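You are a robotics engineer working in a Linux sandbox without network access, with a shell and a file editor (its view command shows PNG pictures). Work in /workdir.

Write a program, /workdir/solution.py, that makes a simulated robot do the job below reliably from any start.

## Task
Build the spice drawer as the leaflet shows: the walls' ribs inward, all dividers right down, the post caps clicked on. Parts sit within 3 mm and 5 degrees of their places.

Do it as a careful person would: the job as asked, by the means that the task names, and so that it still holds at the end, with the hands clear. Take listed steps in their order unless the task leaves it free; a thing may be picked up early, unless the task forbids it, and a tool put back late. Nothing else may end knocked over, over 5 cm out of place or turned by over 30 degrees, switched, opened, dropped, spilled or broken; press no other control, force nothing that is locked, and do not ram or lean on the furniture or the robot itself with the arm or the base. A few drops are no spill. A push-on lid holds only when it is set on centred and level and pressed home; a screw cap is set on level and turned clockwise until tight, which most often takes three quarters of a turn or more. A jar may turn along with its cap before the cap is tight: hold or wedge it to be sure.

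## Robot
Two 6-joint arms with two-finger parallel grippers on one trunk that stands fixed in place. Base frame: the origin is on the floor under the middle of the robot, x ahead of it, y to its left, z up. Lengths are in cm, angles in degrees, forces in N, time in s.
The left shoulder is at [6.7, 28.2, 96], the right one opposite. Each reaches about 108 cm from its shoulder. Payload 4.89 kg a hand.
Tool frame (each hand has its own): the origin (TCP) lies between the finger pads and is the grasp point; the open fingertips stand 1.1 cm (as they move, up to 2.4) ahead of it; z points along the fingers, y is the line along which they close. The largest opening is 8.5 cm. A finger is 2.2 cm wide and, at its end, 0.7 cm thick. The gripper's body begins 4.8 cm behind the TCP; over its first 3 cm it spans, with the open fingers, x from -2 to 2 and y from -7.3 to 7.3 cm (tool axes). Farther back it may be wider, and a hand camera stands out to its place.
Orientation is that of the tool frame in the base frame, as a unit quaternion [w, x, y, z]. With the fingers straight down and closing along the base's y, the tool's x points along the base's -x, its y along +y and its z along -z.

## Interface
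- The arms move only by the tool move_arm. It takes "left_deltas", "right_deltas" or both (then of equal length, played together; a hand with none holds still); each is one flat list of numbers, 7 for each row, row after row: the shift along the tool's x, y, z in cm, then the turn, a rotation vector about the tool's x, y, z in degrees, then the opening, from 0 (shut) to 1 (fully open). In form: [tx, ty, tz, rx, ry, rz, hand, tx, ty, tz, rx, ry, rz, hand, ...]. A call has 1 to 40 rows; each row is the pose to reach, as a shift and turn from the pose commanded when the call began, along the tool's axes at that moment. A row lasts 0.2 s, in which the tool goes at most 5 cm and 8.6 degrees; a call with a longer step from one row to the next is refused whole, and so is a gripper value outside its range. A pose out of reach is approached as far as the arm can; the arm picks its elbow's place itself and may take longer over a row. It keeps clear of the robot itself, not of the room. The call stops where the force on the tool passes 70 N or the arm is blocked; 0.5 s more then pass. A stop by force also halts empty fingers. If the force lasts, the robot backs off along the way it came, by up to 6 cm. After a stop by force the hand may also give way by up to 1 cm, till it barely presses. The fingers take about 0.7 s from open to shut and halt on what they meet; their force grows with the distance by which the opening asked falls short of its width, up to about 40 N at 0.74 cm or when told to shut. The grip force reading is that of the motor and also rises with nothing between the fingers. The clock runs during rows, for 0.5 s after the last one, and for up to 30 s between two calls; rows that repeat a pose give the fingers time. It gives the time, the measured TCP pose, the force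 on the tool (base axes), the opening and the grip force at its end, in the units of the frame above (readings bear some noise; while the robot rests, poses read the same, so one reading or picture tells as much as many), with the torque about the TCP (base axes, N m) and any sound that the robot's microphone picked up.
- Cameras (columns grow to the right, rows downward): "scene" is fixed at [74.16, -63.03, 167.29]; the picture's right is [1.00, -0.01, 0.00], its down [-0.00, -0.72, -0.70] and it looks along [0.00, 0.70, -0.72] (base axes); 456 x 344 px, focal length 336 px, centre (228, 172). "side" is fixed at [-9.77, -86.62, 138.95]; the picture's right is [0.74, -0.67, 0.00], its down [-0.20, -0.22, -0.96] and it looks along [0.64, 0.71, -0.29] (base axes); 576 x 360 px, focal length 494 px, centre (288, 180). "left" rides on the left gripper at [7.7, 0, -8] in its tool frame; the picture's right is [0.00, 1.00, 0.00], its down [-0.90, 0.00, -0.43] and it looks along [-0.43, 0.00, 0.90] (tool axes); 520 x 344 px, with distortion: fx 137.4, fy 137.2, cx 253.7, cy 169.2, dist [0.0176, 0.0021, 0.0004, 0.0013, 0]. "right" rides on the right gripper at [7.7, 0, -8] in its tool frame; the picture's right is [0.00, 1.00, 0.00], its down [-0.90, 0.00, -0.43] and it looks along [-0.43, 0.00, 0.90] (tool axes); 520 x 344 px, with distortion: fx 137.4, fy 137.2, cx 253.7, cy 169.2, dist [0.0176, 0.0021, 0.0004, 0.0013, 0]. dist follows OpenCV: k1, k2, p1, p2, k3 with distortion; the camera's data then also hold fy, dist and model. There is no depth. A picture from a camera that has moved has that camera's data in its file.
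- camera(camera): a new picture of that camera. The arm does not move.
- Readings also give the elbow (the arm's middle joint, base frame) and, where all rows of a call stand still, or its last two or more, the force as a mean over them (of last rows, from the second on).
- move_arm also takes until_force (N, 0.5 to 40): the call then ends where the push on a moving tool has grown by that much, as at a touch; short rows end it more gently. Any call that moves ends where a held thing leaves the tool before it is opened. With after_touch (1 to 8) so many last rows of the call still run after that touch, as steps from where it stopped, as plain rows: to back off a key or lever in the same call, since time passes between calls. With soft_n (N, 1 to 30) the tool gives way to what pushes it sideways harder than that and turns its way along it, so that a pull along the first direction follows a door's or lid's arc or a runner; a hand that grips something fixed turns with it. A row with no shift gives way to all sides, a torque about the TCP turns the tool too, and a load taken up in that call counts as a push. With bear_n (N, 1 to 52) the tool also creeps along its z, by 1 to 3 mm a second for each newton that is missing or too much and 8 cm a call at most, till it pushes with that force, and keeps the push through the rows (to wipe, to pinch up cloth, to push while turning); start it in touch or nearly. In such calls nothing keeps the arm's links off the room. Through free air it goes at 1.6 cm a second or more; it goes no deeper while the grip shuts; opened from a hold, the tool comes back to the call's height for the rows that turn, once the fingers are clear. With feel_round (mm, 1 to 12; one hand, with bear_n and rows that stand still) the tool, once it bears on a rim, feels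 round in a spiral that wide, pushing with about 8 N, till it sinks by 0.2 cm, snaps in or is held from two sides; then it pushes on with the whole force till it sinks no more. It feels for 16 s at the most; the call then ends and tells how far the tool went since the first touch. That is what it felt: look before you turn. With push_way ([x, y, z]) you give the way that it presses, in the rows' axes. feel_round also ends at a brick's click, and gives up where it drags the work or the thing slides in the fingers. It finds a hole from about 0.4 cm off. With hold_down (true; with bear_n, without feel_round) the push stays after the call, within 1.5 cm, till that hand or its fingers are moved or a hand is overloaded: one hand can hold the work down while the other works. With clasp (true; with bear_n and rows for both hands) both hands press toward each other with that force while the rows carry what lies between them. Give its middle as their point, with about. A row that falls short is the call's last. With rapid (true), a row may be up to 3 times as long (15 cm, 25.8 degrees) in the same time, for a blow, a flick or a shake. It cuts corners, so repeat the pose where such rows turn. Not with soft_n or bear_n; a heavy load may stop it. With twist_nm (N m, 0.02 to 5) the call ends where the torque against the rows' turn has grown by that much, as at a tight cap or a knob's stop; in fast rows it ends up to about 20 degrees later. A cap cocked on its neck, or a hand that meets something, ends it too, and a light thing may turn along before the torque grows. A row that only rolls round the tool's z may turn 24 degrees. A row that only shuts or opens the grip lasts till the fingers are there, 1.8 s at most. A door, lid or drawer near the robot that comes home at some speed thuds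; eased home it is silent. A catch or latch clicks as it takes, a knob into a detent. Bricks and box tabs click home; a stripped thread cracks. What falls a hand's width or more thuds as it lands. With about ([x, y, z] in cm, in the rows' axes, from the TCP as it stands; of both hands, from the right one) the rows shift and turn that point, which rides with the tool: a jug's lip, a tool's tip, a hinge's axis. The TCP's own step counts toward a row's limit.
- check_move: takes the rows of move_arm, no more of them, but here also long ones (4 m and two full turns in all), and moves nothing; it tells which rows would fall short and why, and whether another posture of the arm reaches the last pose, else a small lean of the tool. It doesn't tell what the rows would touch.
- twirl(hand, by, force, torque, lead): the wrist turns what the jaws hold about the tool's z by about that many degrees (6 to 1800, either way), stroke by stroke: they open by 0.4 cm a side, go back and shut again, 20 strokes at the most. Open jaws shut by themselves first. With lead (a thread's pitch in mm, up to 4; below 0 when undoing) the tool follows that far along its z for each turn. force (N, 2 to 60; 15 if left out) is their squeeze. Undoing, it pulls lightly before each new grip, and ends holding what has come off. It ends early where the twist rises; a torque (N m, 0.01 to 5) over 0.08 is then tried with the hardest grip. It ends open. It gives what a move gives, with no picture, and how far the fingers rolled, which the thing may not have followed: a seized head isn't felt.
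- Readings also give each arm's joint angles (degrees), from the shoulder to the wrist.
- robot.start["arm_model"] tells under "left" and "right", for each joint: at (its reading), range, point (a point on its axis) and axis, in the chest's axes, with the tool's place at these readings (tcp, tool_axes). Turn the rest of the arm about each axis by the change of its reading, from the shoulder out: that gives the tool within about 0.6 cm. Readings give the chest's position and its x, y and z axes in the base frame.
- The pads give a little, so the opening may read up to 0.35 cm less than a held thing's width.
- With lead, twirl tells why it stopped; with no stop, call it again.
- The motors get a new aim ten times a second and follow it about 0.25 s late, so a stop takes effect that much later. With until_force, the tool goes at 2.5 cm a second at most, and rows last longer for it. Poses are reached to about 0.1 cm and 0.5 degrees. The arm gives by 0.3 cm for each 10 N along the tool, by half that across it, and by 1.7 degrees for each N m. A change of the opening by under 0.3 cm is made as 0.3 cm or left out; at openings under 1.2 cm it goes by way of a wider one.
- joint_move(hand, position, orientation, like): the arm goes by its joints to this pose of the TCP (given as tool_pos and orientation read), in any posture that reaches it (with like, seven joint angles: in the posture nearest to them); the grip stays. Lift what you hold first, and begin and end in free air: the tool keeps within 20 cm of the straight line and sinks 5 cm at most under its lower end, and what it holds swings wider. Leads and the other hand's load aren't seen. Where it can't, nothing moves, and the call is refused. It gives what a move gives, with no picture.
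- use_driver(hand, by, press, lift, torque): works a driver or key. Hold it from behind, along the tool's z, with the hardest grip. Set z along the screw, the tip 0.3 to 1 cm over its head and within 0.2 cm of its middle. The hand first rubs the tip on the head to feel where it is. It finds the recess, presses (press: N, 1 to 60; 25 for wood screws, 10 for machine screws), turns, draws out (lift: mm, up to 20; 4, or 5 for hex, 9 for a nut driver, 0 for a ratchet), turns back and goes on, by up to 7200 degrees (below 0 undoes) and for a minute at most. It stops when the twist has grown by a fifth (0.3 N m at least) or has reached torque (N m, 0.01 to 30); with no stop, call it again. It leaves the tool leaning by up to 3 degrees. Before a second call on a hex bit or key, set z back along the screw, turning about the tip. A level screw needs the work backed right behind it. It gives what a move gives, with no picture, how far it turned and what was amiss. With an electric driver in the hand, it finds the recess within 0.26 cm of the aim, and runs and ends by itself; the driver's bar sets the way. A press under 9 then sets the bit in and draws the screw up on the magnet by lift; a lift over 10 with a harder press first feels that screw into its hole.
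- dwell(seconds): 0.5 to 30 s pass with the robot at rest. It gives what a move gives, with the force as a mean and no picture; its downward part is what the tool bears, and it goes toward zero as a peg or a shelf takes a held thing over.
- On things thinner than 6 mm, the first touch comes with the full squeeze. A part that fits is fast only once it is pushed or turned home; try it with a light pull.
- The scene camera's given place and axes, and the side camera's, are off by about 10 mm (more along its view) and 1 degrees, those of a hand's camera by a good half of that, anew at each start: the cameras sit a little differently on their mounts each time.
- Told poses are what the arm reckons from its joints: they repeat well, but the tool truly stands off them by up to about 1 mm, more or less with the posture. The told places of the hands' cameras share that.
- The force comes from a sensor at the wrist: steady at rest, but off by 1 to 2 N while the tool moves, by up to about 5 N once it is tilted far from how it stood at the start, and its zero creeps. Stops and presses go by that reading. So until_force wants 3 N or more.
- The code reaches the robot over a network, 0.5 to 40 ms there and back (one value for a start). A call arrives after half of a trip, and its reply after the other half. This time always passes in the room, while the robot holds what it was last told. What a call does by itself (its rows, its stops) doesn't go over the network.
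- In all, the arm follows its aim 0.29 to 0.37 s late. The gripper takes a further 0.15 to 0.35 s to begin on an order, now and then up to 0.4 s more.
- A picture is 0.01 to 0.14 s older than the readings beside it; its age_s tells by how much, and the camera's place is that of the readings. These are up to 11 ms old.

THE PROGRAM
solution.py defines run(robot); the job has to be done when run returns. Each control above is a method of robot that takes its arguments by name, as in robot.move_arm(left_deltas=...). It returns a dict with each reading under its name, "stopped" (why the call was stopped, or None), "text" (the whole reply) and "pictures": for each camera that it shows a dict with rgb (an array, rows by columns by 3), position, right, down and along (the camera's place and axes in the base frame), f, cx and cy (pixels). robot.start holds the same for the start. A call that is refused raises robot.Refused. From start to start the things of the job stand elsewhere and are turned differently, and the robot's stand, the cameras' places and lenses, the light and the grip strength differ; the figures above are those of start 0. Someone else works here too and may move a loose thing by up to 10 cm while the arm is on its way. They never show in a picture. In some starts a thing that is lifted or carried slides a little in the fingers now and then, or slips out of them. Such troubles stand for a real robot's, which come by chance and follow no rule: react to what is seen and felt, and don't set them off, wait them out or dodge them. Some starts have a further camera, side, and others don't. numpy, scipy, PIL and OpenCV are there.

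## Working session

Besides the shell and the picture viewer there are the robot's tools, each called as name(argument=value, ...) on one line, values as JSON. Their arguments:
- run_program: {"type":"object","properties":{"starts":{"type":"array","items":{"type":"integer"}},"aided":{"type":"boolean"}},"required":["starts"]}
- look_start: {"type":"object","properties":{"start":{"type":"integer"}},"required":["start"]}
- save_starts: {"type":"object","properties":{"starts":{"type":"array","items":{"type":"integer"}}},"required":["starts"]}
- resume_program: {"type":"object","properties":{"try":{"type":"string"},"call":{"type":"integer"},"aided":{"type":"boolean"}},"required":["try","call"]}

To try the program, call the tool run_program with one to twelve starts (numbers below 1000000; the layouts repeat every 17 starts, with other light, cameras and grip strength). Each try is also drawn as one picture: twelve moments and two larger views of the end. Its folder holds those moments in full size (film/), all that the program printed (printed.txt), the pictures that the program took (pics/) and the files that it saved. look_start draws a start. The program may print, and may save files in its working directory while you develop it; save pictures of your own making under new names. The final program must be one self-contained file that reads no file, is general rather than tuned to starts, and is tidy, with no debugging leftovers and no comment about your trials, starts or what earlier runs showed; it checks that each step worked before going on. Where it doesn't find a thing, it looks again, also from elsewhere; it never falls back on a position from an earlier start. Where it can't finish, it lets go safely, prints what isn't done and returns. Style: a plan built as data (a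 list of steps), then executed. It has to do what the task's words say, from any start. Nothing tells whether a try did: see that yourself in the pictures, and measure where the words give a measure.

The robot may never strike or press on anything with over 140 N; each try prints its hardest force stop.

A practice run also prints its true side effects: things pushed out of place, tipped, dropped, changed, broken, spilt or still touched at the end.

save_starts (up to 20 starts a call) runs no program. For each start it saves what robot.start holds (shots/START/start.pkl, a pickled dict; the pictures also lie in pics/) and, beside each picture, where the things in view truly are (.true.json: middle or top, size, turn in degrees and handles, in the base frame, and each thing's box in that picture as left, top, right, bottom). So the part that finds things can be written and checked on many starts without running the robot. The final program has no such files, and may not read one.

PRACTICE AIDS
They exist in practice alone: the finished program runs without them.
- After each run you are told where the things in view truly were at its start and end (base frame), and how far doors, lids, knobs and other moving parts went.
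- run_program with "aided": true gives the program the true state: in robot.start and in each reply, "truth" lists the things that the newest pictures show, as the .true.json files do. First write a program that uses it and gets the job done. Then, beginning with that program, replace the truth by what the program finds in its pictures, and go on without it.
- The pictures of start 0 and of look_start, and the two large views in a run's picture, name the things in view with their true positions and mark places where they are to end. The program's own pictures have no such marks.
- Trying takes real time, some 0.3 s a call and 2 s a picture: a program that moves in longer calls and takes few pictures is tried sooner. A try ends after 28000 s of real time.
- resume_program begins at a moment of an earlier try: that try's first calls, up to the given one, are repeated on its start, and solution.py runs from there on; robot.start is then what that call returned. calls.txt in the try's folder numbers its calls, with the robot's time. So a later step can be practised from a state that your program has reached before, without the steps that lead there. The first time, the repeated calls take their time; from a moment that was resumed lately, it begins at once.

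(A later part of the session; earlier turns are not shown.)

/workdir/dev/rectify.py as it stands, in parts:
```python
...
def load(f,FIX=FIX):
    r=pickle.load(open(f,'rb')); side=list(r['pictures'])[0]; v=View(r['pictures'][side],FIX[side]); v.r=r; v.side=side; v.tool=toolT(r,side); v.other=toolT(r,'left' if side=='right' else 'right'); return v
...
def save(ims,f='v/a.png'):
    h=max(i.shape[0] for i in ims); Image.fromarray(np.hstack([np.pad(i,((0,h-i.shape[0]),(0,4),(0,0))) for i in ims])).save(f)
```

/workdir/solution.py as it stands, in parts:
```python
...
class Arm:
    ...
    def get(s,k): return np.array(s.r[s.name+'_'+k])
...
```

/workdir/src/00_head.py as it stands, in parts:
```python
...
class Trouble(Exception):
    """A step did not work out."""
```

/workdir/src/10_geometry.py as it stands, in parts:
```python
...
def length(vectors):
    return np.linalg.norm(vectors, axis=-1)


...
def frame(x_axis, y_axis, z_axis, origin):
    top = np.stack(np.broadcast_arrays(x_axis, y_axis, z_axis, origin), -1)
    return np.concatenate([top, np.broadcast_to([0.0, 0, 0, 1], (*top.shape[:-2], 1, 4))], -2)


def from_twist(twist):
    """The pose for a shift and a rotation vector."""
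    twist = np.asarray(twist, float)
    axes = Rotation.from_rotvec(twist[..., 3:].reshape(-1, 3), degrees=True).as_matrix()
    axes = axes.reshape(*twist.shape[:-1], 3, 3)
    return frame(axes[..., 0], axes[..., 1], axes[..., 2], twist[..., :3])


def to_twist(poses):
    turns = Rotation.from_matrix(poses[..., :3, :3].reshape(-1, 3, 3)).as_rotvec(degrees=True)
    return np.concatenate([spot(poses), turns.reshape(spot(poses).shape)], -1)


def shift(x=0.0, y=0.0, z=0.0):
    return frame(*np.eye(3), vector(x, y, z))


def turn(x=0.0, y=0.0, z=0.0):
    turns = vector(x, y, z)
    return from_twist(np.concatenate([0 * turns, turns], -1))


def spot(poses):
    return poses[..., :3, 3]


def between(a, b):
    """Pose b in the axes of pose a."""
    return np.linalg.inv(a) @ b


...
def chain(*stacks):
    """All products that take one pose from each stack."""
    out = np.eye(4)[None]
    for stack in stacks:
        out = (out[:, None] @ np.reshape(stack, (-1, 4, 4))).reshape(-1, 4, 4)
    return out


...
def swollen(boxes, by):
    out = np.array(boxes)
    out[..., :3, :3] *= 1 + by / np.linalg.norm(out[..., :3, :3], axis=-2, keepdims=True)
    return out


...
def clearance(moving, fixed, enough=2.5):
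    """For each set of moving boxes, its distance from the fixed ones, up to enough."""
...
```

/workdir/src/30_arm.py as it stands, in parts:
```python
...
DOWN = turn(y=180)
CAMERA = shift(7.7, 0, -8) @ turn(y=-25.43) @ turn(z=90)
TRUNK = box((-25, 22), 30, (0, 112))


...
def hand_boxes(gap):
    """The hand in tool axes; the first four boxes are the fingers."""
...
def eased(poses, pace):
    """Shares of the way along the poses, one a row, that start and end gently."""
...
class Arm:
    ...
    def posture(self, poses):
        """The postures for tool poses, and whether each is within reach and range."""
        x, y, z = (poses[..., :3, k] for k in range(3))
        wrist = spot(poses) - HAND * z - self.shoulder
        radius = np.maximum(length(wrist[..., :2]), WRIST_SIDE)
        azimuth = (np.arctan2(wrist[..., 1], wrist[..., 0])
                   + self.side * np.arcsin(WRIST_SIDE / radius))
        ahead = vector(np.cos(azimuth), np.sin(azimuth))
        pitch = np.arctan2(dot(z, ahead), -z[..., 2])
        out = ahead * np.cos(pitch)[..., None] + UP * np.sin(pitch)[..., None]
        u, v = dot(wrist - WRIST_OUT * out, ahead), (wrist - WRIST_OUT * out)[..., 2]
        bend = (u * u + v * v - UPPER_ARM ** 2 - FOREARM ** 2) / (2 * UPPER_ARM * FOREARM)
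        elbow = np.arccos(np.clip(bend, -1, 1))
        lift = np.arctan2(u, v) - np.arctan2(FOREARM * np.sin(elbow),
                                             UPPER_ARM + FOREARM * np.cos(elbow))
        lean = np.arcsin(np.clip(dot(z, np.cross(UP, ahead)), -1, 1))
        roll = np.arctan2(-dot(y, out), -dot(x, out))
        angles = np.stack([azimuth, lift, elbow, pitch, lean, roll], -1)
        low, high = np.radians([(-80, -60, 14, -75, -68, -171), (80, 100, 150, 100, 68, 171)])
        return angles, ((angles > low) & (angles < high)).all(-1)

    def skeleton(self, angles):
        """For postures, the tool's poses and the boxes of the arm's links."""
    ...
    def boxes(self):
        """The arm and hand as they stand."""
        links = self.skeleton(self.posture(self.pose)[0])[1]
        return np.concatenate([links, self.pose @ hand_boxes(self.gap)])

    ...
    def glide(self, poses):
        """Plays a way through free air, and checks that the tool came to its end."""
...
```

```bash
cd /workdir
python - <<'E'
s=open('src/30_arm.py').read()
s=s.replace("TRUNK = box((-25, 22), 30, (0, 112))\n","")
s=s.replace("return angles, ((angles > low) & (angles < high)).all(-1)","return angles, ((angles > low) & (angles < high)).all(-1) & (wrist[..., 0] > 22)")
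open('src/30_arm.py','w').write(s)
E
cat > src/40_vision.py <<'E'
# ------------------------------------------------------------------------------------ vision

class View:
    """A picture of a hand camera, with the arms that stood in it."""

    def __init__(self, picture, mount, arms):
        u, _, v = np.linalg.svd(np.array([picture[k] for k in ("right", "down", "along")]))
        self.told = frame(*(u @ v), np.array(picture["position"], float))
        self.mount, self.arms = mount, arms
        self.focal = np.array([picture["f"], picture["fy"]])
        self.centre = np.array([picture["cx"], picture["cy"]])
        self.distortion = picture["dist"]
        self.image = np.asarray(picture["rgb"], np.float32)
E
cat > src/50_cell.py <<'E'
# ------------------------------------------------------------------------------------ moving

class Cell:
    """The robot and what it knows to stand around it."""

    def __init__(self, robot):
        self.robot = robot
        self.arms = [Arm(robot, "left"), Arm(robot, "right")]
        self.parts = []
        self.fixed = np.array([box((50, 150), 200, (0, WORKTOP + 10)),
                               box((75, 150), 200, (WORKTOP + 50, 250))])
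        self.random = np.random.default_rng(0)

    def other(self, arm):
        return self.arms[self.arms[0] is arm]

    def solids(self, without=()):
        return np.concatenate([self.fixed, *(p.boxes for p in self.parts if p not in without)])

    def sweep(self, arm, poses):
        """The boxes of the arm, its hand and its load at each of the tool poses."""
        rigid = [hand_boxes(arm.opening)] + ([arm.hold @ arm.held.kind.solids] if arm.held else [])
        links = arm.skeleton(arm.posture(poses)[0])[1]
        return np.concatenate([links, poses[:, None] @ np.concatenate(rigid)], 1)

    def room(self, arm, poses):
        """The arm's distance from everything else at each pose; -1 where it cannot get."""
        others = [self.solids([arm.held]), swollen(self.other(arm).boxes(), 1.5)]
        free = clearance(self.sweep(arm, poses), np.concatenate(others))
        return np.where(arm.posture(poses)[1], free, -1)

    def park(self, arm):
        self.travel(arm, shift(54, 36 * arm.side, WORKTOP + 26) @ turn(y=-25) @ DOWN)

    def make_way(self, arm, poses):
        """Parks the other arm if it is idle and stands where this one is going."""
        other = self.other(arm)
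        if not other.held and clearance(self.sweep(arm, poses), other.boxes(), 5).min() < 4:
            self.park(other)

    def waypoints(self, arm, ends, count):
        """Free poses above, behind and between the two ends of a way."""
        near = [*chain(shift(z=[3, 7, 13]), ends), *chain(ends, shift(z=[-4, -9]))]
        first, last = arm.posture(ends)[0]
        shares = self.random.uniform(-0.4, 1.4, (count, 1)).clip(0, 1)
        angles = first + shares * (last - first)
        angles[:, 3:5] *= self.random.uniform(0, 1.2, (count, 1)).clip(0, 1)
        back = -4 if arm.held and count < 100 else -20
        offsets = self.random.uniform((back, -12, -3), (4, 12, 14), (count, 3))
        poses = np.concatenate([near, shift(*offsets.T) @ arm.skeleton(angles)[0]])
        return poses[self.room(arm, poses) > 0.5]

    def route(self, arm, goal, count):
        """The rows of a free way to the goal through a roadmap, or None."""
        ends = np.array([arm.aim, goal])
        nodes = np.concatenate([ends, self.waypoints(arm, ends, count)]) if count else ends
        angles, slack = arm.posture(nodes)[0], self.room(arm, ends) - 0.15
        cost = 2 + np.maximum(length(spot(nodes)[:, None] - spot(nodes)) / 4.5,
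                              length(angles[:, None, 3:] - angles[:, 3:]) * 7.3)

        def leg(i, j, shares):
            return arm.skeleton(angles[i] + shares[:, None] * (angles[j] - angles[i]))[0]

        def passable(i, j):
            poses = leg(i, j, np.linspace(0, 1, int(4 * cost[i, j])))
            away = length(spot(poses)[:, None] - spot(ends))
            return (self.room(arm, poses) > np.minimum((slack + 0.1 * away).min(1), 1.5)).all()

        checked = set()
        for _ in range(count + 1):
            before = shortest_path(cost, indices=1, return_predecessors=True)[1]
            if before[0] < 0:
                return None
            legs = [(0, before[0])]
            while legs[-1][1] != 1:
                legs.append((legs[-1][1], before[legs[-1][1]]))
            for i, j in legs:
                if (i, j) not in checked and not passable(i, j):
                    cost[i, j] = cost[j, i] = np.inf
                    break
                checked.add((i, j))
            else:
                pace, fine = 0.75 if arm.held else 1, np.linspace(0, 1, 40)
                return np.concatenate([leg(i, j, eased(leg(i, j, fine), pace)) for i, j in legs])
        return None

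    def travel(self, arm, goal):
        """Takes the tool through free air to the goal."""
        self.make_way(arm, goal[None])
        if self.room(arm, goal[None])[0] > 0:
            for count in (0, 40, 150):
                rows = self.route(arm, goal, count)
                if rows is not None:
                    return arm.glide(rows)
        raise Trouble(f"the {arm.name} arm has no free way")

    def shoot(self, arm):
        picture = self.robot.camera(camera=arm.name)["pictures"][arm.name]
        return View(picture, arm.mount, np.concatenate([one.boxes() for one in self.arms]))
E
cat > dev/x_survey.py <<'E'
import pickle,time
STATIONS=[(-14,12,0,0),(-14,27,0,0),(-14,42,0,0),(-2,42,0,0),(-2,27,0,0),(8,30,0,25),(4,7,0,25),(-4,3,70,0),(-7,18,150,0),(-9,32,150,0)]
def run(robot):
    cell=Cell(robot); out=[]; t0=time.time()
    def snap(arm,tag):
        r=robot.camera(camera=arm.name)
        out.append(dict(tag=tag,arm=arm.name,pic=r['pictures'][arm.name],truth=r.get('truth'),poses=[a.pose for a in cell.arms],gaps=[a.gap for a in cell.arms],aim=arm.aim))
    for arm in cell.arms:
        cell.park(arm); snap(arm,'park')
    w=[t for t in robot.start['truth'] if t['name']=='short wall']
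    bx=w[0]['centre'][0]-7.15; by=max(t['centre'][1] for t in w)+36.2
    B=shift(bx,by,92.6); cell.fixed=np.array([B@box((-21,24),200,(-5,8.5)),*(B@FURNITURE)])
    for arm in cell.arms:
        for x,y,yaw,tilt in STATIONS:
            T=B@shift(x,y*arm.side,15)@turn(z=-yaw*arm.side)@turn(y=-tilt)@DOWN
            try: cell.travel(arm,T); snap(arm,(x,y,yaw,tilt))
            except Trouble as e: print('skip',arm.name,x,y,e)
        cell.park(arm)
    pickle.dump(dict(shots=out,B=B,truth=robot.start['truth']),open('survey.pkl','wb'))
    print('clock',arm.reply['clock'],'real',time.time()-t0)
E
cat > build.sh <<'E'
#!/bin/bash
# build.sh [dev files...]
cd /workdir; python - "$@" <<'P'
import sys,glob
fs=sorted(glob.glob('src/*.py'))+sys.argv[1:]
open('solution.py','w').write('\n\n\n'.join(open(f).read().strip('\n') for f in fs)+'\n')
P
python -m py_compile solution.py; wc -l solution.py
E
chmod +x build.sh; ./build.sh dev/x_survey.py
cat > dev/load.py <<'E'
import glob,sys,pickle,time,json
import numpy as np
from PIL import Image
np.set_printoptions(precision=2,suppress=True,linewidth=170)
for _f in sorted(glob.glob('/workdir/src/*.py')): exec(compile(open(_f).read(),_f,'exec'))
E
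cat > dev/t_mock0.py <<'E'
exec(open('/workdir/dev/load.py').read()); exec(open('/workdir/dev/x_survey.py').read())
import os; os.chdir('/workdir/v')
class Mock:
    def __init__(s,n):
        s.start=pickle.load(open(f'/workdir/shots/{n}/start.pkl','rb')); s.start['truth']=json.load(open(f'/workdir/shots/{n}/pics/000_scene.true.json'))
        if isinstance(s.start['truth'],dict): s.start['truth']=s.start['truth']['things']
        s.T={a:Arm(s,a).pose for a in('left','right')}; s.t=0
    def move_arm(s,**k):
        a='left' if 'left_deltas' in k else 'right'; r=np.array(k[a+'_deltas']).reshape(-1,7); P=s.T[a]@from_twist(r[:,:6])
        d=to_twist(between(np.array([s.T[a],*P[:-1]]),P)); assert length(d[:,:3]).max()<5 and length(d[:,3:]).max()<8.6,d
        s.T[a]=P[-1]; s.t+=.2*len(r)+.5; q=Rotation.from_matrix(P[-1][:3,:3]).as_quat()
        return {a+'_tool_pos':spot(P[-1]),a+'_orientation':np.roll(q,1),a+'_finger_gap':8.5,'stopped':None,'clock':s.t}
    def camera(s,camera): return {'pictures':s.start['pictures']}
for n in range(17): print(n,end=' '); run(Mock(n))
E
python dev/t_mock0.py
```

```text
524 solution.py
0 clock 58.8 real 0.4880564212799072
1 skip left -4 3 the left arm has no free way
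clock 57.9 real 0.9402272701263428
2 clock 58.99999999999999 real 0.9123671054840088
3 clock 58.99999999999999 real 0.8675022125244141
4 clock 58.6 real 0.7706201076507568
5 clock 59.199999999999996 real 0.64988112449646
6 clock 59.4 real 0.7902038097381592
7 skip right -4 3 the right arm has no free way
clock 58.1 real 0.6475067138671875
8 clock 59.199999999999996 real 0.7910974025726318
9 clock 58.6 real 0.7696714401245117
10 clock 59.199999999999996 real 0.6924893856048584
11 clock 59.99999999999999 real 0.4055767059326172
12 skip right -4 3 the right arm has no free way
clock 58.1 real 0.5724995136260986
13 skip right -4 3 the right arm has no free way
clock 57.9 real 0.6062381267547607
14 clock 58.8 real 0.80790114402771
15 clock 58.6 real 0.6082267761230469
16 clock 58.8 real 0.5396208763122559
```

run_program(starts=[1,3,4], aided=true)

```text
start 1: the program ran to its end; ended at 61 s after 44 calls; force stops 0; side effects: none; picture: runs/009_start1/film.png
truly, at the start (base frame, cm): corner post middle [67.1, 11.4, 93.3], turned -138.0 degrees; corner post middle [73.1, -27.9, 92.7], turned -71.0 degrees; corner post middle [69.8, 31.4, 95.5], turned -74.0 degrees; corner post middle [68.0, -45.3, 92.4], turned 0.0 degrees; long wall middle [89.3, 25.6, 95.1], turned 0.0 degrees; short wall middle [89.3, -43.3, 95.1], turned 180.0 degrees; long wall middle [89.3, 29.2, 95.1], turned 0.0 degrees; short wall middle [89.3, -46.9, 95.1], turned 180.0 degrees; long divider middle [89.3, 14.5, 94.1], turned 0.0 degrees; long divider middle [89.3, 18.1, 94.1], turned 0.0 degrees; long divider middle [89.3, 21.7, 94.1], turned 0.0 degrees; cross divider middle [89.3, -28.5, 94.1], turned 0.0 degrees; cross divider middle [89.3, -32.1, 94.1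], turned 0.0 degrees; cross divider middle [89.3, -35.7, 94.1], turned 0.0 degrees; cross divider middle [89.3, -39.3, 94.1], turned 0.0 degrees; post cap middle [78.8, 38.2, 91.6], turned 70.0 degrees
truly, at the end (base frame, cm): corner post middle [67.1, 11.4, 93.3], turned -138.0 degrees; corner post middle [73.1, -27.9, 92.7], turned -71.0 degrees; corner post middle [69.8, 31.4, 95.5], turned -74.0 degrees; corner post middle [68.0, -45.3, 92.4], turned 0.0 degrees; long wall middle [89.3, 25.6, 95.1], turned 0.0 degrees; short wall middle [89.3, -43.3, 95.1], turned 180.0 degrees; long wall middle [89.3, 29.2, 95.1], turned 0.0 degrees; short wall middle [89.3, -46.9, 95.1], turned 180.0 degrees; long divider middle [89.3, 14.5, 94.1], turned 0.0 degrees; long divider middle [89.3, 18.1, 94.1], turned 0.0 degrees; long divider middle [89.3, 21.7, 94.1], turned 0.0 degrees; cross divider middle [89.3, -28.5, 94.1], turned 0.0 degrees; cross divider middle [89.3, -32.1, 94.1], turned 0.0 degrees; cross divider middle [89.3, -35.7, 94.1], turned 0.0 degrees; cross divider middle [89.3, -39.3, 94.1], turned 0.0 degrees; post cap middle [78.8, 38.2, 91.6], turned 70.0 degrees
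skip left -4 3 the left arm has no free way
clock 61.2 real 36.93079352378845

start 3: the program ran to its end; ended at 64 s after 46 calls; force stops 0; side effects: none; picture: runs/009_start3/film.png
truly, at the start (base frame, cm): corner post middle [68.9, 22.3, 93.3], turned -162.0 degrees; corner post middle [70.6, -22.4, 92.8], turned -87.0 degrees; corner post middle [72.0, 43.6, 95.5], turned 172.0 degrees; corner post middle [71.0, -27.5, 92.9], turned 0.0 degrees; long wall middle [84.3, 35.6, 95.1], turned 0.0 degrees; short wall middle [84.3, -33.3, 95.1], turned 180.0 degrees; long wall middle [84.3, 39.2, 95.1], turned 0.0 degrees; short wall middle [84.3, -36.9, 95.1], turned 180.0 degrees; long divider middle [84.3, 24.5, 94.1], turned 0.0 degrees; long divider middle [84.3, 28.1, 94.1], turned 0.0 degrees; long divider middle [84.3, 31.7, 94.1], turned 0.0 degrees; cross divider middle [84.3, -18.5, 94.1], turned 0.0 degrees; cross divider middle [86.7, -22.1, 94.1], turned 0.0 degrees; cross divider middle [84.3, -25.6, 94.1], turned 0.0 degrees; cross divider middle [84.5, -29.3, 94.1], turned 0.0 degrees; post cap middle [66.1, 39.8, 91.6], turned -174.0 degrees
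truly, at the end (base frame, cm): corner post middle [68.9, 22.3, 93.3], turned -162.0 degrees; corner post middle [70.6, -22.4, 92.8], turned -87.0 degrees; corner post middle [72.0, 43.6, 95.5], turned 172.0 degrees; corner post middle [71.0, -27.5, 92.9], turned 0.0 degrees; long wall middle [84.3, 35.6, 95.1], turned 0.0 degrees; short wall middle [84.3, -33.3, 95.1], turned 180.0 degrees; long wall middle [84.3, 39.2, 95.1], turned 0.0 degrees; short wall middle [84.3, -36.9, 95.1], turned 180.0 degrees; long divider middle [84.3, 24.5, 94.1], turned 0.0 degrees; long divider middle [84.3, 28.1, 94.1], turned 0.0 degrees; long divider middle [84.3, 31.7, 94.1], turned 0.0 degrees; cross divider middle [84.3, -18.5, 94.1], turned 0.0 degrees; cross divider middle [86.7, -22.1, 94.1], turned 0.0 degrees; cross divider middle [84.3, -25.6, 94.1], turned 0.0 degrees; cross divider middle [84.5, -29.3, 94.1], turned 0.0 degrees; post cap middle [66.1, 39.8, 91.6], turned -174.0 degrees
clock 64.3 real 38.022345781326294

start 4: the program ran to its end; ended at 65 s after 46 calls; force stops 0; side effects: none; picture: runs/009_start4/film.png
truly, at the start (base frame, cm): corner post middle [63.8, 27.5, 95.9], turned -90.0 degrees; corner post middle [70.5, -21.4, 92.9], turned -90.0 degrees; corner post middle [63.8, 34.0, 95.9], turned -90.0 degrees; corner post middle [64.4, -32.1, 95.5], turned 34.0 degrees; long wall middle [84.3, 35.6, 95.1], turned 0.0 degrees; short wall middle [84.3, -33.3, 95.1], turned 180.0 degrees; long wall middle [84.3, 39.2, 95.1], turned 0.0 degrees; short wall middle [84.3, -36.9, 95.1], turned 180.0 degrees; long divider middle [84.3, 24.5, 94.1], turned 0.0 degrees; long divider middle [84.3, 28.1, 94.1], turned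 0.0 degrees; long divider middle [84.3, 31.7, 94.1], turned 0.0 degrees; cross divider middle [84.3, -18.5, 94.1], turned 0.0 degrees; cross divider middle [85.9, -22.2, 94.1], turned 0.0 degrees; cross divider middle [84.3, -25.7, 94.1], turned 0.0 degrees; cross divider middle [84.3, -29.3, 94.1], turned 0.0 degrees; post cap middle [62.7, 39.2, 91.6], turned -8.0 degrees
truly, at the end (base frame, cm): corner post middle [63.8, 27.5, 95.9], turned -90.0 degrees; corner post middle [70.5, -21.4, 92.9], turned -90.0 degrees; corner post middle [63.8, 34.0, 95.9], turned -90.0 degrees; corner post middle [64.4, -32.1, 95.5], turned 34.0 degrees; long wall middle [84.3, 35.6, 95.1], turned 0.0 degrees; short wall middle [84.3, -33.3, 95.1], turned 180.0 degrees; long wall middle [84.3, 39.2, 95.1], turned 0.0 degrees; short wall middle [84.3, -36.9, 95.1], turned 180.0 degrees; long divider middle [84.3, 24.5, 94.1], turned 0.0 degrees; long divider middle [84.3, 28.1, 94.1], turned 0.0 degrees; long divider middle [84.3, 31.7, 94.1], turned 0.0 degrees; cross divider middle [84.3, -18.5, 94.1], turned 0.0 degrees; cross divider middle [85.9, -22.2, 94.1], turned 0.0 degrees; cross divider middle [84.3, -25.7, 94.1], turned 0.0 degrees; cross divider middle [84.3, -29.3, 94.1], turned 0.0 degrees; post cap middle [62.7, 39.2, 91.6], turned -8.0 degrees
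clock 65.1 real 38.0164999961853
```

run_program(starts=[7,8,9,12,13,14,15,16,11,2], aided=true)

```text
start 7: the program ran to its end; ended at 62 s after 44 calls; force stops 0; side effects: none; picture: runs/010_start7/film.png
truly, at the start (base frame, cm): corner post middle [65.6, 24.5, 92.4], turned -157.0 degrees; corner post middle [73.7, -16.4, 95.5], turned 25.0 degrees; corner post middle [68.8, 39.0, 95.9], turned -90.0 degrees; corner post middle [72.8, -26.9, 95.5], turned 123.0 degrees; long wall middle [89.3, 40.6, 95.1], turned 0.0 degrees; short wall middle [89.3, -28.3, 95.1], turned 180.0 degrees; long wall middle [89.3, 44.2, 95.1], turned 0.0 degrees; short wall middle [89.3, -31.9, 95.1], turned 180.0 degrees; long divider middle [89.3, 29.5, 94.1], turned 0.0 degrees; long divider middle [89.3, 33.1, 94.1], turned 0.0 degrees; long divider middle [89.3, 36.7, 94.1], turned 0.0 degrees; cross divider middle [89.3, -13.5, 94.1], turned 0.0 degrees; cross divider middle [89.3, -17.1, 94.1], turned 0.0 degrees; cross divider middle [89.3, -20.7, 94.1], turned 0.0 degrees; cross divider middle [89.3, -24.3, 94.1], turned 0.0 degrees; post cap middle [74.3, 48.7, 91.6], turned 48.0 degrees
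truly, at the end (base frame, cm): corner post middle [65.6, 24.5, 92.4], turned -157.0 degrees; corner post middle [73.7, -16.4, 95.5], turned 25.0 degrees; corner post middle [68.8, 39.0, 95.9], turned -90.0 degrees; corner post middle [72.8, -26.9, 95.5], turned 123.0 degrees; long wall middle [89.3, 40.6, 95.1], turned 0.0 degrees; short wall middle [89.3, -28.3, 95.1], turned 180.0 degrees; long wall middle [89.3, 44.2, 95.1], turned 0.0 degrees; short wall middle [89.3, -31.9, 95.1], turned 180.0 degrees; long divider middle [89.3, 29.5, 94.1], turned 0.0 degrees; long divider middle [89.3, 33.1, 94.1], turned 0.0 degrees; long divider middle [89.3, 36.7, 94.1], turned 0.0 degrees; cross divider middle [89.3, -13.5, 94.1], turned 0.0 degrees; cross divider middle [89.3, -17.1, 94.1], turned 0.0 degrees; cross divider middle [89.3, -20.7, 94.1], turned 0.0 degrees; cross divider middle [89.3, -24.3, 94.1], turned 0.0 degrees; post cap middle [74.3, 48.7, 91.6], turned 48.0 degrees
skip right -4 3 the right arm has no free way
clock 61.9 real 48.794597864151

start 8: the program ran to its end; ended at 66 s after 46 calls; force stops 0; side effects: none; picture: runs/010_start8/film.png
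truly, at the start (base frame, cm): corner post middle [73.7, 28.8, 95.4], turned -122.0 degrees; corner post middle [73.1, -22.2, 95.5], turned -112.0 degrees; corner post middle [68.8, 34.0, 95.9], turned -90.0 degrees; corner post middle [68.8, -28.0, 95.9], turned -90.0 degrees; long wall middle [89.3, 35.6, 95.1], turned 0.0 degrees; short wall middle [89.3, -33.3, 95.1], turned 180.0 degrees; long wall middle [89.3, 39.2, 95.1], turned 0.0 degrees; short wall middle [89.3, -36.9, 95.1], turned 180.0 degrees; long divider middle [89.3, 24.5, 94.1], turned 0.0 degrees; long divider middle [89.4, 28.1, 94.1], turned 0.0 degrees; long divider middle [89.3, 31.7, 94.1], turned 0.0 degrees; cross divider middle [89.3, -18.5, 94.1], turned 0.0 degrees; cross divider middle [89.3, -22.1, 94.1], turned 0.0 degrees; cross divider middle [89.3, -25.7, 94.1], turned 0.0 degrees; cross divider middle [89.3, -29.3, 94.1], turned 0.0 degrees; post cap middle [76.1, 44.6, 91.6], turned -168.0 degrees
truly, at the end (base frame, cm): corner post middle [73.7, 28.8, 95.4], turned -122.0 degrees; corner post middle [73.1, -22.2, 95.5], turned -112.0 degrees; corner post middle [68.8, 34.0, 95.9], turned -90.0 degrees; corner post middle [68.8, -28.0, 95.9], turned -90.0 degrees; long wall middle [89.3, 35.6, 95.1], turned 0.0 degrees; short wall middle [89.3, -33.3, 95.1], turned 180.0 degrees; long wall middle [89.3, 39.2, 95.1], turned 0.0 degrees; short wall middle [89.3, -36.9, 95.1], turned 180.0 degrees; long divider middle [89.3, 24.5, 94.1], turned 0.0 degrees; long divider middle [89.4, 28.1, 94.1], turned 0.0 degrees; long divider middle [89.3, 31.7, 94.1], turned 0.0 degrees; cross divider middle [89.3, -18.5, 94.1], turned 0.0 degrees; cross divider middle [89.3, -22.1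, 94.1], turned 0.0 degrees; cross divider middle [89.3, -25.7, 94.1], turned 0.0 degrees; cross divider middle [89.3, -29.3, 94.1], turned 0.0 degrees; post cap middle [76.1, 44.6, 91.6], turned -168.0 degrees
clock 66.2 real 44.50972247123718

start 9: the program ran to its end; ended at 64 s after 46 calls; force stops 0; side effects: none; picture: runs/010_start9/film.png
truly, at the start (base frame, cm): corner post middle [70.7, 26.1, 92.4], turned 2.0 degrees; corner post middle [69.7, -23.8, 95.5], turned -176.0 degrees; corner post middle [63.8, 34.0, 95.9], turned -90.0 degrees; corner post middle [63.8, -28.0, 95.9], turned -90.0 degrees; long wall middle [84.3, 35.6, 95.1], turned 0.0 degrees; short wall middle [84.3, -33.3, 95.1], turned 180.0 degrees; long wall middle [84.3, 39.2, 95.1], turned 0.0 degrees; short wall middle [84.3, -36.9, 95.1], turned 180.0 degrees; long divider middle [84.5, 24.5, 94.1], turned 1.0 degrees; long divider middle [84.4, 28.0, 94.1], turned 0.0 degrees; long divider middle [84.3, 31.7, 94.1], turned 0.0 degrees; cross divider middle [84.3, -18.5, 94.1], turned 0.0 degrees; cross divider middle [84.3, -22.1, 94.1], turned 0.0 degrees; cross divider middle [84.3, -25.7, 94.1], turned 0.0 degrees; cross divider middle [84.3, -29.3, 94.1], turned 0.0 degrees; post cap middle [58.9, 38.0, 91.6], turned -108.0 degrees
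truly, at the end (base frame, cm): corner post middle [70.7, 26.1, 92.4], turned 2.0 degrees; corner post middle [69.7, -23.8, 95.5], turned -176.0 degrees; corner post middle [63.8, 34.0, 95.9], turned -90.0 degrees; corner post middle [63.8, -28.0, 95.9], turned -90.0 degrees; long wall middle [84.3, 35.6, 95.1], turned 0.0 degrees; short wall middle [84.3, -33.3, 95.1], turned 180.0 degrees; long wall middle [84.3, 39.2, 95.1], turned 0.0 degrees; short wall middle [84.3, -36.9, 95.1], turned 180.0 degrees; long divider middle [84.5, 24.5, 94.1], turned 1.0 degrees; long divider middle [84.4, 28.0, 94.1], turned 0.0 degrees; long divider middle [84.3, 31.7, 94.1], turned 0.0 degrees; cross divider middle [84.3, -18.5, 94.1], turned 0.0 degrees; cross divider middle [84.3, -22.1, 94.1], turned 0.0 degrees; cross divider middle [84.3, -25.7, 94.1], turned 0.0 degrees; cross divider middle [84.3, -29.3, 94.1], turned 0.0 degrees; post cap middle [58.9, 38.0, 91.6], turned -108.0 degrees
clock 63.5 real 49.56414437294006

start 12: the program ran to its end; ended at 63 s after 44 calls; force stops 0; side effects: none; picture: runs/010_start12/film.png
truly, at the start (base frame, cm): corner post middle [66.7, 33.4, 95.5], turned -40.0 degrees; corner post middle [75.2, -13.3, 92.4], turned 79.0 degrees; corner post middle [68.8, 44.0, 95.9], turned -90.0 degrees; corner post middle [69.0, -27.4, 92.4], turned 30.0 degrees; long wall middle [89.3, 45.6, 95.1], turned 0.0 degrees; short wall middle [89.3, -23.3, 95.1], turned 180.0 degrees; long wall middle [89.3, 49.2, 95.1], turned 0.0 degrees; short wall middle [89.3, -26.9, 95.1], turned 180.0 degrees; long divider middle [89.3, 34.5, 94.1], turned 0.0 degrees; long divider middle [89.3, 38.1, 94.1], turned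 0.0 degrees; long divider middle [89.3, 41.7, 94.1], turned 0.0 degrees; cross divider middle [89.3, -8.5, 94.1], turned 0.0 degrees; cross divider middle [89.4, -12.1, 94.1], turned 0.0 degrees; cross divider middle [89.4, -15.9, 94.1], turned 0.0 degrees; cross divider middle [89.3, -19.3, 94.1], turned 0.0 degrees; post cap middle [75.8, 54.3, 91.6], turned -42.0 degrees
truly, at the end (base frame, cm): corner post middle [66.7, 33.4, 95.5], turned -40.0 degrees; corner post middle [75.2, -13.3, 92.4], turned 79.0 degrees; corner post middle [68.8, 44.0, 95.9], turned -90.0 degrees; corner post middle [69.0, -27.4, 92.4], turned 30.0 degrees; long wall middle [89.3, 45.6, 95.1], turned 0.0 degrees; short wall middle [89.3, -23.3, 95.1], turned 180.0 degrees; long wall middle [89.3, 49.2, 95.1], turned 0.0 degrees; short wall middle [89.3, -26.9, 95.1], turned 180.0 degrees; long divider middle [89.3, 34.5, 94.1], turned 0.0 degrees; long divider middle [89.3, 38.1, 94.1], turned 0.0 degrees; long divider middle [89.3, 41.7, 94.1], turned 0.0 degrees; cross divider middle [89.3, -8.5, 94.1], turned 0.0 degrees; cross divider middle [89.4, -12.1, 94.1], turned 0.0 degrees; cross divider middle [89.4, -15.9, 94.1], turned 0.0 degrees; cross divider middle [89.3, -19.3, 94.1], turned 0.0 degrees; post cap middle [75.8, 54.3, 91.6], turned -42.0 degrees
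skip right -4 3 the right arm has no free way
clock 63.4 real 42.273611307144165

start 13: the program ran to its end; ended at 63 s after 44 calls; force stops 0; side effects: none; picture: runs/010_start13/film.png
truly, at the start (base frame, cm): corner post middle [71.3, 36.3, 92.4], turned -91.0 degrees; corner post middle [63.8, -11.5, 95.9], turned -90.0 degrees; corner post middle [63.8, 44.0, 95.9], turned -90.0 degrees; corner post middle [64.5, -22.0, 95.5], turned 73.0 degrees; long wall middle [84.3, 45.7, 95.1], turned 0.0 degrees; short wall middle [84.3, -23.3, 95.1], turned -180.0 degrees; long wall middle [84.3, 49.3, 95.1], turned 0.0 degrees; short wall middle [84.3, -26.9, 95.1], turned -180.0 degrees; long divider middle [84.3, 34.5, 94.1], turned 0.0 degrees; long divider middle [84.5, 38.1, 94.1], turned 0.0 degrees; long divider middle [84.3, 41.7, 94.1], turned 0.0 degrees; cross divider middle [84.3, -8.5, 94.1], turned 0.0 degrees; cross divider middle [84.3, -12.1, 94.1], turned 0.0 degrees; cross divider middle [84.3, -15.7, 94.1], turned 0.0 degrees; cross divider middle [84.3, -19.3, 94.1], turned 0.0 degrees; post cap middle [77.1, 54.6, 91.6], turned 111.0 degrees
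truly, at the end (base frame, cm): corner post middle [71.3, 36.3, 92.4], turned -91.0 degrees; corner post middle [63.8, -11.5, 95.9], turned -90.0 degrees; corner post middle [63.8, 44.0, 95.9], turned -90.0 degrees; corner post middle [64.5, -22.0, 95.5], turned 73.0 degrees; long wall middle [84.3, 45.7, 95.1], turned 0.0 degrees; short wall middle [84.3, -23.3, 95.1], turned -180.0 degrees; long wall middle [84.3, 49.3, 95.1], turned 0.0 degrees; short wall middle [84.3, -26.9, 95.1], turned -180.0 degrees; long divider middle [84.3, 34.5, 94.1], turned 0.0 degrees; long divider middle [84.5, 38.1, 94.1], turned 0.0 degrees; long divider middle [84.3, 41.7, 94.1], turned 0.0 degrees; cross divider middle [84.3, -8.5, 94.1], turned 0.0 degrees; cross divider middle [84.3, -12.1, 94.1], turned 0.0 degrees; cross divider middle [84.3, -15.7, 94.1], turned 0.0 degrees; cross divider middle [84.3, -19.3, 94.1], turned 0.0 degrees; post cap middle [77.1, 54.6, 91.6], turned 111.0 degrees
skip right -4 3 the right arm has no free way
clock 62.7 real 51.73901009559631

start 14: the program ran to its end; ended at 64 s after 46 calls; force stops 0; side effects: none; picture: runs/010_start14/film.png
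truly, at the start (base frame, cm): corner post middle [67.9, 22.1, 92.4], turned -13.0 degrees; corner post middle [68.8, -20.1, 95.5], turned 41.0 degrees; corner post middle [63.8, 34.0, 95.9], turned -90.0 degrees; corner post middle [62.6, -39.2, 92.4], turned 120.0 degrees; long wall middle [84.3, 35.6, 95.1], turned 0.0 degrees; short wall middle [84.3, -33.3, 95.1], turned 180.0 degrees; long wall middle [84.3, 39.2, 95.1], turned 0.0 degrees; short wall middle [84.3, -36.9, 95.1], turned 180.0 degrees; long divider middle [84.3, 24.5, 94.1], turned -1.0 degrees; long divider middle [83.8, 28.1, 94.1], turned 0.0 degrees; long divider middle [84.3, 31.7, 94.1], turned 0.0 degrees; cross divider middle [84.3, -18.5, 94.1], turned 0.0 degrees; cross divider middle [84.3, -22.1, 94.1], turned 0.0 degrees; cross divider middle [84.3, -25.7, 94.1], turned 0.0 degrees; cross divider middle [84.3, -29.3, 94.1], turned 0.0 degrees; post cap middle [66.5, 44.3, 91.6], turned 116.0 degrees
truly, at the end (base frame, cm): corner post middle [67.9, 22.1, 92.4], turned -13.0 degrees; corner post middle [68.8, -20.1, 95.5], turned 41.0 degrees; corner post middle [63.8, 34.0, 95.9], turned -90.0 degrees; corner post middle [62.6, -39.2, 92.4], turned 120.0 degrees; long wall middle [84.3, 35.6, 95.1], turned 0.0 degrees; short wall middle [84.3, -33.3, 95.1], turned 180.0 degrees; long wall middle [84.3, 39.2, 95.1], turned 0.0 degrees; short wall middle [84.3, -36.9, 95.1], turned 180.0 degrees; long divider middle [84.3, 24.5, 94.1], turned -1.0 degrees; long divider middle [83.8, 28.1, 94.1], turned 0.0 degrees; long divider middle [84.3, 31.7, 94.1], turned 0.0 degrees; cross divider middle [84.3, -18.5, 94.1], turned 0.0 degrees; cross divider middle [84.3, -22.1, 94.1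], turned 0.0 degrees; cross divider middle [84.3, -25.7, 94.1], turned 0.0 degrees; cross divider middle [84.3, -29.3, 94.1], turned 0.0 degrees; post cap middle [66.5, 44.3, 91.6], turned 116.0 degrees
clock 63.8 real 48.55794024467468

start 15: the program ran to its end; ended at 62 s after 46 calls; force stops 0; side effects: none; picture: runs/010_start15/film.png
truly, at the start (base frame, cm): corner post middle [61.7, 23.5, 95.5], turned 34.0 degrees; corner post middle [64.2, -16.1, 93.8], turned 173.0 degrees; corner post middle [63.8, 34.0, 95.9], turned -90.0 degrees; corner post middle [63.8, -28.0, 95.9], turned -90.0 degrees; long wall middle [84.3, 35.6, 95.1], turned 0.0 degrees; short wall middle [84.3, -33.3, 95.1], turned 180.0 degrees; long wall middle [84.3, 39.2, 95.1], turned 0.0 degrees; short wall middle [84.3, -36.9, 95.1], turned 180.0 degrees; long divider middle [84.3, 24.5, 94.1], turned 0.0 degrees; long divider middle [84.3, 28.1, 94.1], turned 0.0 degrees; long divider middle [84.3, 31.7, 94.1], turned 0.0 degrees; cross divider middle [84.3, -18.5, 94.1], turned 0.0 degrees; cross divider middle [84.3, -22.1, 94.1], turned 0.0 degrees; cross divider middle [84.3, -25.7, 94.1], turned 0.0 degrees; cross divider middle [84.3, -29.3, 94.1], turned 0.0 degrees; post cap middle [71.6, 44.7, 91.6], turned 17.0 degrees
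truly, at the end (base frame, cm): corner post middle [61.7, 23.5, 95.5], turned 34.0 degrees; corner post middle [64.2, -16.1, 93.8], turned 173.0 degrees; corner post middle [63.8, 34.0, 95.9], turned -90.0 degrees; corner post middle [63.8, -28.0, 95.9], turned -90.0 degrees; long wall middle [84.3, 35.6, 95.1], turned 0.0 degrees; short wall middle [84.3, -33.3, 95.1], turned 180.0 degrees; long wall middle [84.3, 39.2, 95.1], turned 0.0 degrees; short wall middle [84.3, -36.9, 95.1], turned 180.0 degrees; long divider middle [84.3, 24.5, 94.1], turned 0.0 degrees; long divider middle [84.3, 28.1, 94.1], turned 0.0 degrees; long divider middle [84.3, 31.7, 94.1], turned 0.0 degrees; cross divider middle [84.3, -18.5, 94.1], turned 0.0 degrees; cross divider middle [84.3, -22.1, 94.1], turned 0.0 degrees; cross divider middle [84.3, -25.7, 94.1], turned 0.0 degrees; cross divider middle [84.3, -29.3, 94.1], turned 0.0 degrees; post cap middle [71.6, 44.7, 91.6], turned 17.0 degrees
clock 62.5 real 50.14759302139282

start 16: the program ran to its end; ended at 63 s after 46 calls; force stops 0; side effects: none; picture: runs/010_start16/film.png
truly, at the start (base frame, cm): corner post middle [68.6, 18.1, 95.1], turned 92.0 degrees; corner post middle [62.6, -27.8, 95.5], turned 174.0 degrees; corner post middle [63.8, 24.0, 95.9], turned -90.0 degrees; corner post middle [68.2, -44.0, 95.5], turned 163.0 degrees; long wall middle [84.3, 25.6, 95.1], turned 0.0 degrees; short wall middle [84.3, -43.3, 95.1], turned 180.0 degrees; long wall middle [84.3, 29.2, 95.1], turned 0.0 degrees; short wall middle [84.3, -46.9, 95.1], turned 180.0 degrees; long divider middle [84.3, 14.5, 94.1], turned 0.0 degrees; long divider middle [84.7, 18.1, 94.1], turned 0.0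 degrees; long divider middle [84.3, 21.7, 94.1], turned 0.0 degrees; cross divider middle [84.3, -28.5, 94.1], turned 0.0 degrees; cross divider middle [84.3, -32.1, 94.1], turned 0.0 degrees; cross divider middle [84.3, -35.7, 94.1], turned 0.0 degrees; cross divider middle [84.3, -39.3, 94.1], turned 0.0 degrees; post cap middle [71.1, 34.3, 91.6], turned 131.0 degrees
truly, at the end (base frame, cm): corner post middle [68.6, 18.1, 95.1], turned 92.0 degrees; corner post middle [62.6, -27.8, 95.5], turned 174.0 degrees; corner post middle [63.8, 24.0, 95.9], turned -90.0 degrees; corner post middle [68.2, -44.0, 95.5], turned 163.0 degrees; long wall middle [84.3, 25.6, 95.1], turned 0.0 degrees; short wall middle [84.3, -43.3, 95.1], turned 180.0 degrees; long wall middle [84.3, 29.2, 95.1], turned 0.0 degrees; short wall middle [84.3, -46.9, 95.1], turned 180.0 degrees; long divider middle [84.3, 14.5, 94.1], turned 0.0 degrees; long divider middle [84.7, 18.1, 94.1], turned 0.0 degrees; long divider middle [84.3, 21.7, 94.1], turned 0.0 degrees; cross divider middle [84.3, -28.5, 94.1], turned 0.0 degrees; cross divider middle [84.3, -32.1, 94.1], turned 0.0 degrees; cross divider middle [84.3, -35.7, 94.1], turned 0.0 degrees; cross divider middle [84.3, -39.3, 94.1], turned 0.0 degrees; post cap middle [71.1, 34.3, 91.6], turned 131.0 degrees
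clock 62.9 real 48.17791795730591

start 11: the program ran to its end; ended at 64 s after 46 calls; force stops 0; side effects: none; picture: runs/010_start11/film.png
truly, at the start (base frame, cm): corner post middle [65.4, 17.9, 95.5], turned 91.0 degrees; corner post middle [65.9, -23.0, 95.5], turned -40.0 degrees; corner post middle [68.8, 29.0, 95.9], turned -90.0 degrees; corner post middle [72.6, -31.7, 95.5], turned 54.0 degrees; long wall middle [89.3, 30.7, 95.1], turned 0.0 degrees; short wall middle [89.3, -38.3, 95.1], turned -180.0 degrees; long wall middle [89.3, 34.3, 95.1], turned 0.0 degrees; short wall middle [89.3, -41.9, 95.1], turned -180.0 degrees; long divider middle [89.3, 19.5, 94.1], turned 0.0 degrees; long divider middle [89.3, 23.1, 94.1], turned 0.0 degrees; long divider middle [89.4, 26.7, 94.1], turned 0.0 degrees; cross divider middle [89.3, -23.5, 94.1], turned 0.0 degrees; cross divider middle [89.3, -27.1, 94.1], turned 0.0 degrees; cross divider middle [89.3, -30.7, 94.1], turned 0.0 degrees; cross divider middle [89.3, -34.3, 94.1], turned 0.0 degrees; post cap middle [66.1, 36.9, 91.6], turned 175.0 degrees
truly, at the end (base frame, cm): corner post middle [65.4, 17.9, 95.5], turned 91.0 degrees; corner post middle [65.9, -23.0, 95.5], turned -40.0 degrees; corner post middle [68.8, 29.0, 95.9], turned -90.0 degrees; corner post middle [72.6, -31.7, 95.5], turned 54.0 degrees; long wall middle [89.3, 30.7, 95.1], turned 0.0 degrees; short wall middle [89.3, -38.3, 95.1], turned -180.0 degrees; long wall middle [89.3, 34.3, 95.1], turned 0.0 degrees; short wall middle [89.3, -41.9, 95.1], turned -180.0 degrees; long divider middle [89.3, 19.5, 94.1], turned 0.0 degrees; long divider middle [89.3, 23.1, 94.1], turned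 0.0 degrees; long divider middle [89.4, 26.7, 94.1], turned 0.0 degrees; cross divider middle [89.3, -23.5, 94.1], turned 0.0 degrees; cross divider middle [89.3, -27.1, 94.1], turned 0.0 degrees; cross divider middle [89.3, -30.7, 94.1], turned 0.0 degrees; cross divider middle [89.3, -34.3, 94.1], turned 0.0 degrees; post cap middle [66.1, 36.9, 91.6], turned 175.0 degrees
clock 64.4 real 48.73375487327576

start 2: the program ran to its end; ended at 63 s after 46 calls; force stops 0; side effects: none; picture: runs/010_start2/film.png
truly, at the start (base frame, cm): corner post middle [59.8, 26.7, 95.5], turned -25.0 degrees; corner post middle [69.1, -23.5, 95.5], turned 177.0 degrees; corner post middle [63.8, 34.0, 95.9], turned -90.0 degrees; corner post middle [68.5, -31.5, 95.5], turned -137.0 degrees; long wall middle [84.3, 35.6, 95.1], turned 0.0 degrees; short wall middle [84.3, -33.3, 95.1], turned 180.0 degrees; long wall middle [84.3, 39.2, 95.1], turned 0.0 degrees; short wall middle [84.3, -36.9, 95.1], turned 180.0 degrees; long divider middle [84.3, 24.5, 94.1], turned 0.0 degrees; long divider middle [84.3, 28.1, 94.1], turned 0.0 degrees; long divider middle [84.3, 31.7, 94.1], turned 0.0 degrees; cross divider middle [84.3, -18.5, 94.1], turned 0.0 degrees; cross divider middle [84.3, -22.1, 94.1], turned 0.0 degrees; cross divider middle [84.3, -25.7, 94.1], turned 0.0 degrees; cross divider middle [84.3, -29.3, 94.1], turned 0.0 degrees; post cap middle [71.2, 46.9, 91.6], turned -40.0 degrees
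truly, at the end (base frame, cm): corner post middle [59.8, 26.7, 95.5], turned -25.0 degrees; corner post middle [69.1, -23.5, 95.5], turned 177.0 degrees; corner post middle [63.8, 34.0, 95.9], turned -90.0 degrees; corner post middle [68.5, -31.5, 95.5], turned -137.0 degrees; long wall middle [84.3, 35.6, 95.1], turned 0.0 degrees; short wall middle [84.3, -33.3, 95.1], turned 180.0 degrees; long wall middle [84.3, 39.2, 95.1], turned 0.0 degrees; short wall middle [84.3, -36.9, 95.1], turned 180.0 degrees; long divider middle [84.3, 24.5, 94.1], turned 0.0 degrees; long divider middle [84.3, 28.1, 94.1], turned 0.0 degrees; long divider middle [84.3, 31.7, 94.1], turned 0.0 degrees; cross divider middle [84.3, -18.5, 94.1], turned 0.0 degrees; cross divider middle [84.3, -22.1, 94.1], turned 0.0 degrees; cross divider middle [84.3, -25.7, 94.1], turned 0.0 degrees; cross divider middle [84.3, -29.3, 94.1], turned 0.0 degrees; post cap middle [71.2, 46.9, 91.6], turned -40.0 degrees
clock 63.2 real 49.476343631744385
```

```bash
cd /workdir; cat > dev/surv.py <<'E'
import os
def survey(n):
    f=sorted(glob.glob(f'/workdir/runs/0*_start{n}/survey.pkl'))[0]; return pickle.load(open(f,'rb'))
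LAY=[1,2,3,4,7,8,9,11,12,13,14,15,16]
def sheet(ims,cols,f='/workdir/v/a.png',scale=1):
    ims=[cv2.resize(np.asarray(i).astype(np.uint8),None,fx=scale,fy=scale,interpolation=cv2.INTER_CUBIC) for i in ims]
    h=max(i.shape[0] for i in ims); w=max(i.shape[1] for i in ims)
    ims=[np.pad(i,((0,h-i.shape[0]+2),(0,w-i.shape[1]+2),(0,0))) for i in ims]
    while len(ims)%cols: ims.append(0*ims[0])
    Image.fromarray(np.vstack([np.hstack(ims[k:k+cols]) for k in range(0,len(ims),cols)])).save(f)
E
python - <<'E'
exec(open('dev/load.py').read()); exec(open('dev/surv.py').read())
d=survey(3); sheet([s['pic']['rgb'][:260] for s in d['shots'] if s['arm']=='right'],3)
for s in d['shots'][:6]: print(s['tag'],to_twist(between(s['aim'],s['poses'][s['arm']=='right'])))
for n in LAY:
    d=survey(n); caps={tuple(t['centre']) for s in d['shots'] for t in (s['truth'] or []) if t['name']=='post cap'}; print(n,spot(d['B']),caps)
E
```

```text
park [ 0.04  0.02 -0.02 -0.05 -0.04  0.08]
park [ 0.01  0.01  0.   -0.    0.03  0.  ]
(-14, 12, 0, 0) [-0.02  0.02 -0.01 -0.    0.07  0.07]
(-14, 27, 0, 0) [0.03 0.01 0.03 0.   0.07 0.07]
(-14, 42, 0, 0) [ 0.03 -0.   -0.02 -0.    0.07  0.07]
(-2, 42, 0, 0) [-0.    0.01 -0.05 -0.   -0.   -0.28]
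1 [82.15 -7.1  92.6 ] {(78.8, 38.2, 91.6)}
2 [77.15  2.9  92.6 ] {(71.2, 46.9, 91.6)}
3 [77.15  2.9  92.6 ] {(66.1, 39.8, 91.6)}
4 [77.15  2.9  92.6 ] {(62.7, 39.2, 91.6)}
7 [82.15  7.9  92.6 ] {(74.3, 48.7, 91.6)}
8 [82.15  2.9  92.6 ] {(76.1, 44.6, 91.6)}
9 [77.15  2.9  92.6 ] {(58.9, 38.0, 91.6)}
11 [82.15 -2.1  92.6 ] {(66.1, 36.9, 91.6)}
12 [82.15 12.9  92.6 ] {(75.8, 54.3, 91.6)}
13 [77.15 12.9  92.6 ] {(77.1, 54.6, 91.6)}
14 [77.15  2.9  92.6 ] {(66.5, 44.3, 91.6)}
15 [77.15  2.9  92.6 ] {(71.6, 44.7, 91.6), (78.3, -44.3, 91.6)}
16 [77.15 -7.1  92.6 ] {(71.1, 34.3, 91.6)}
```

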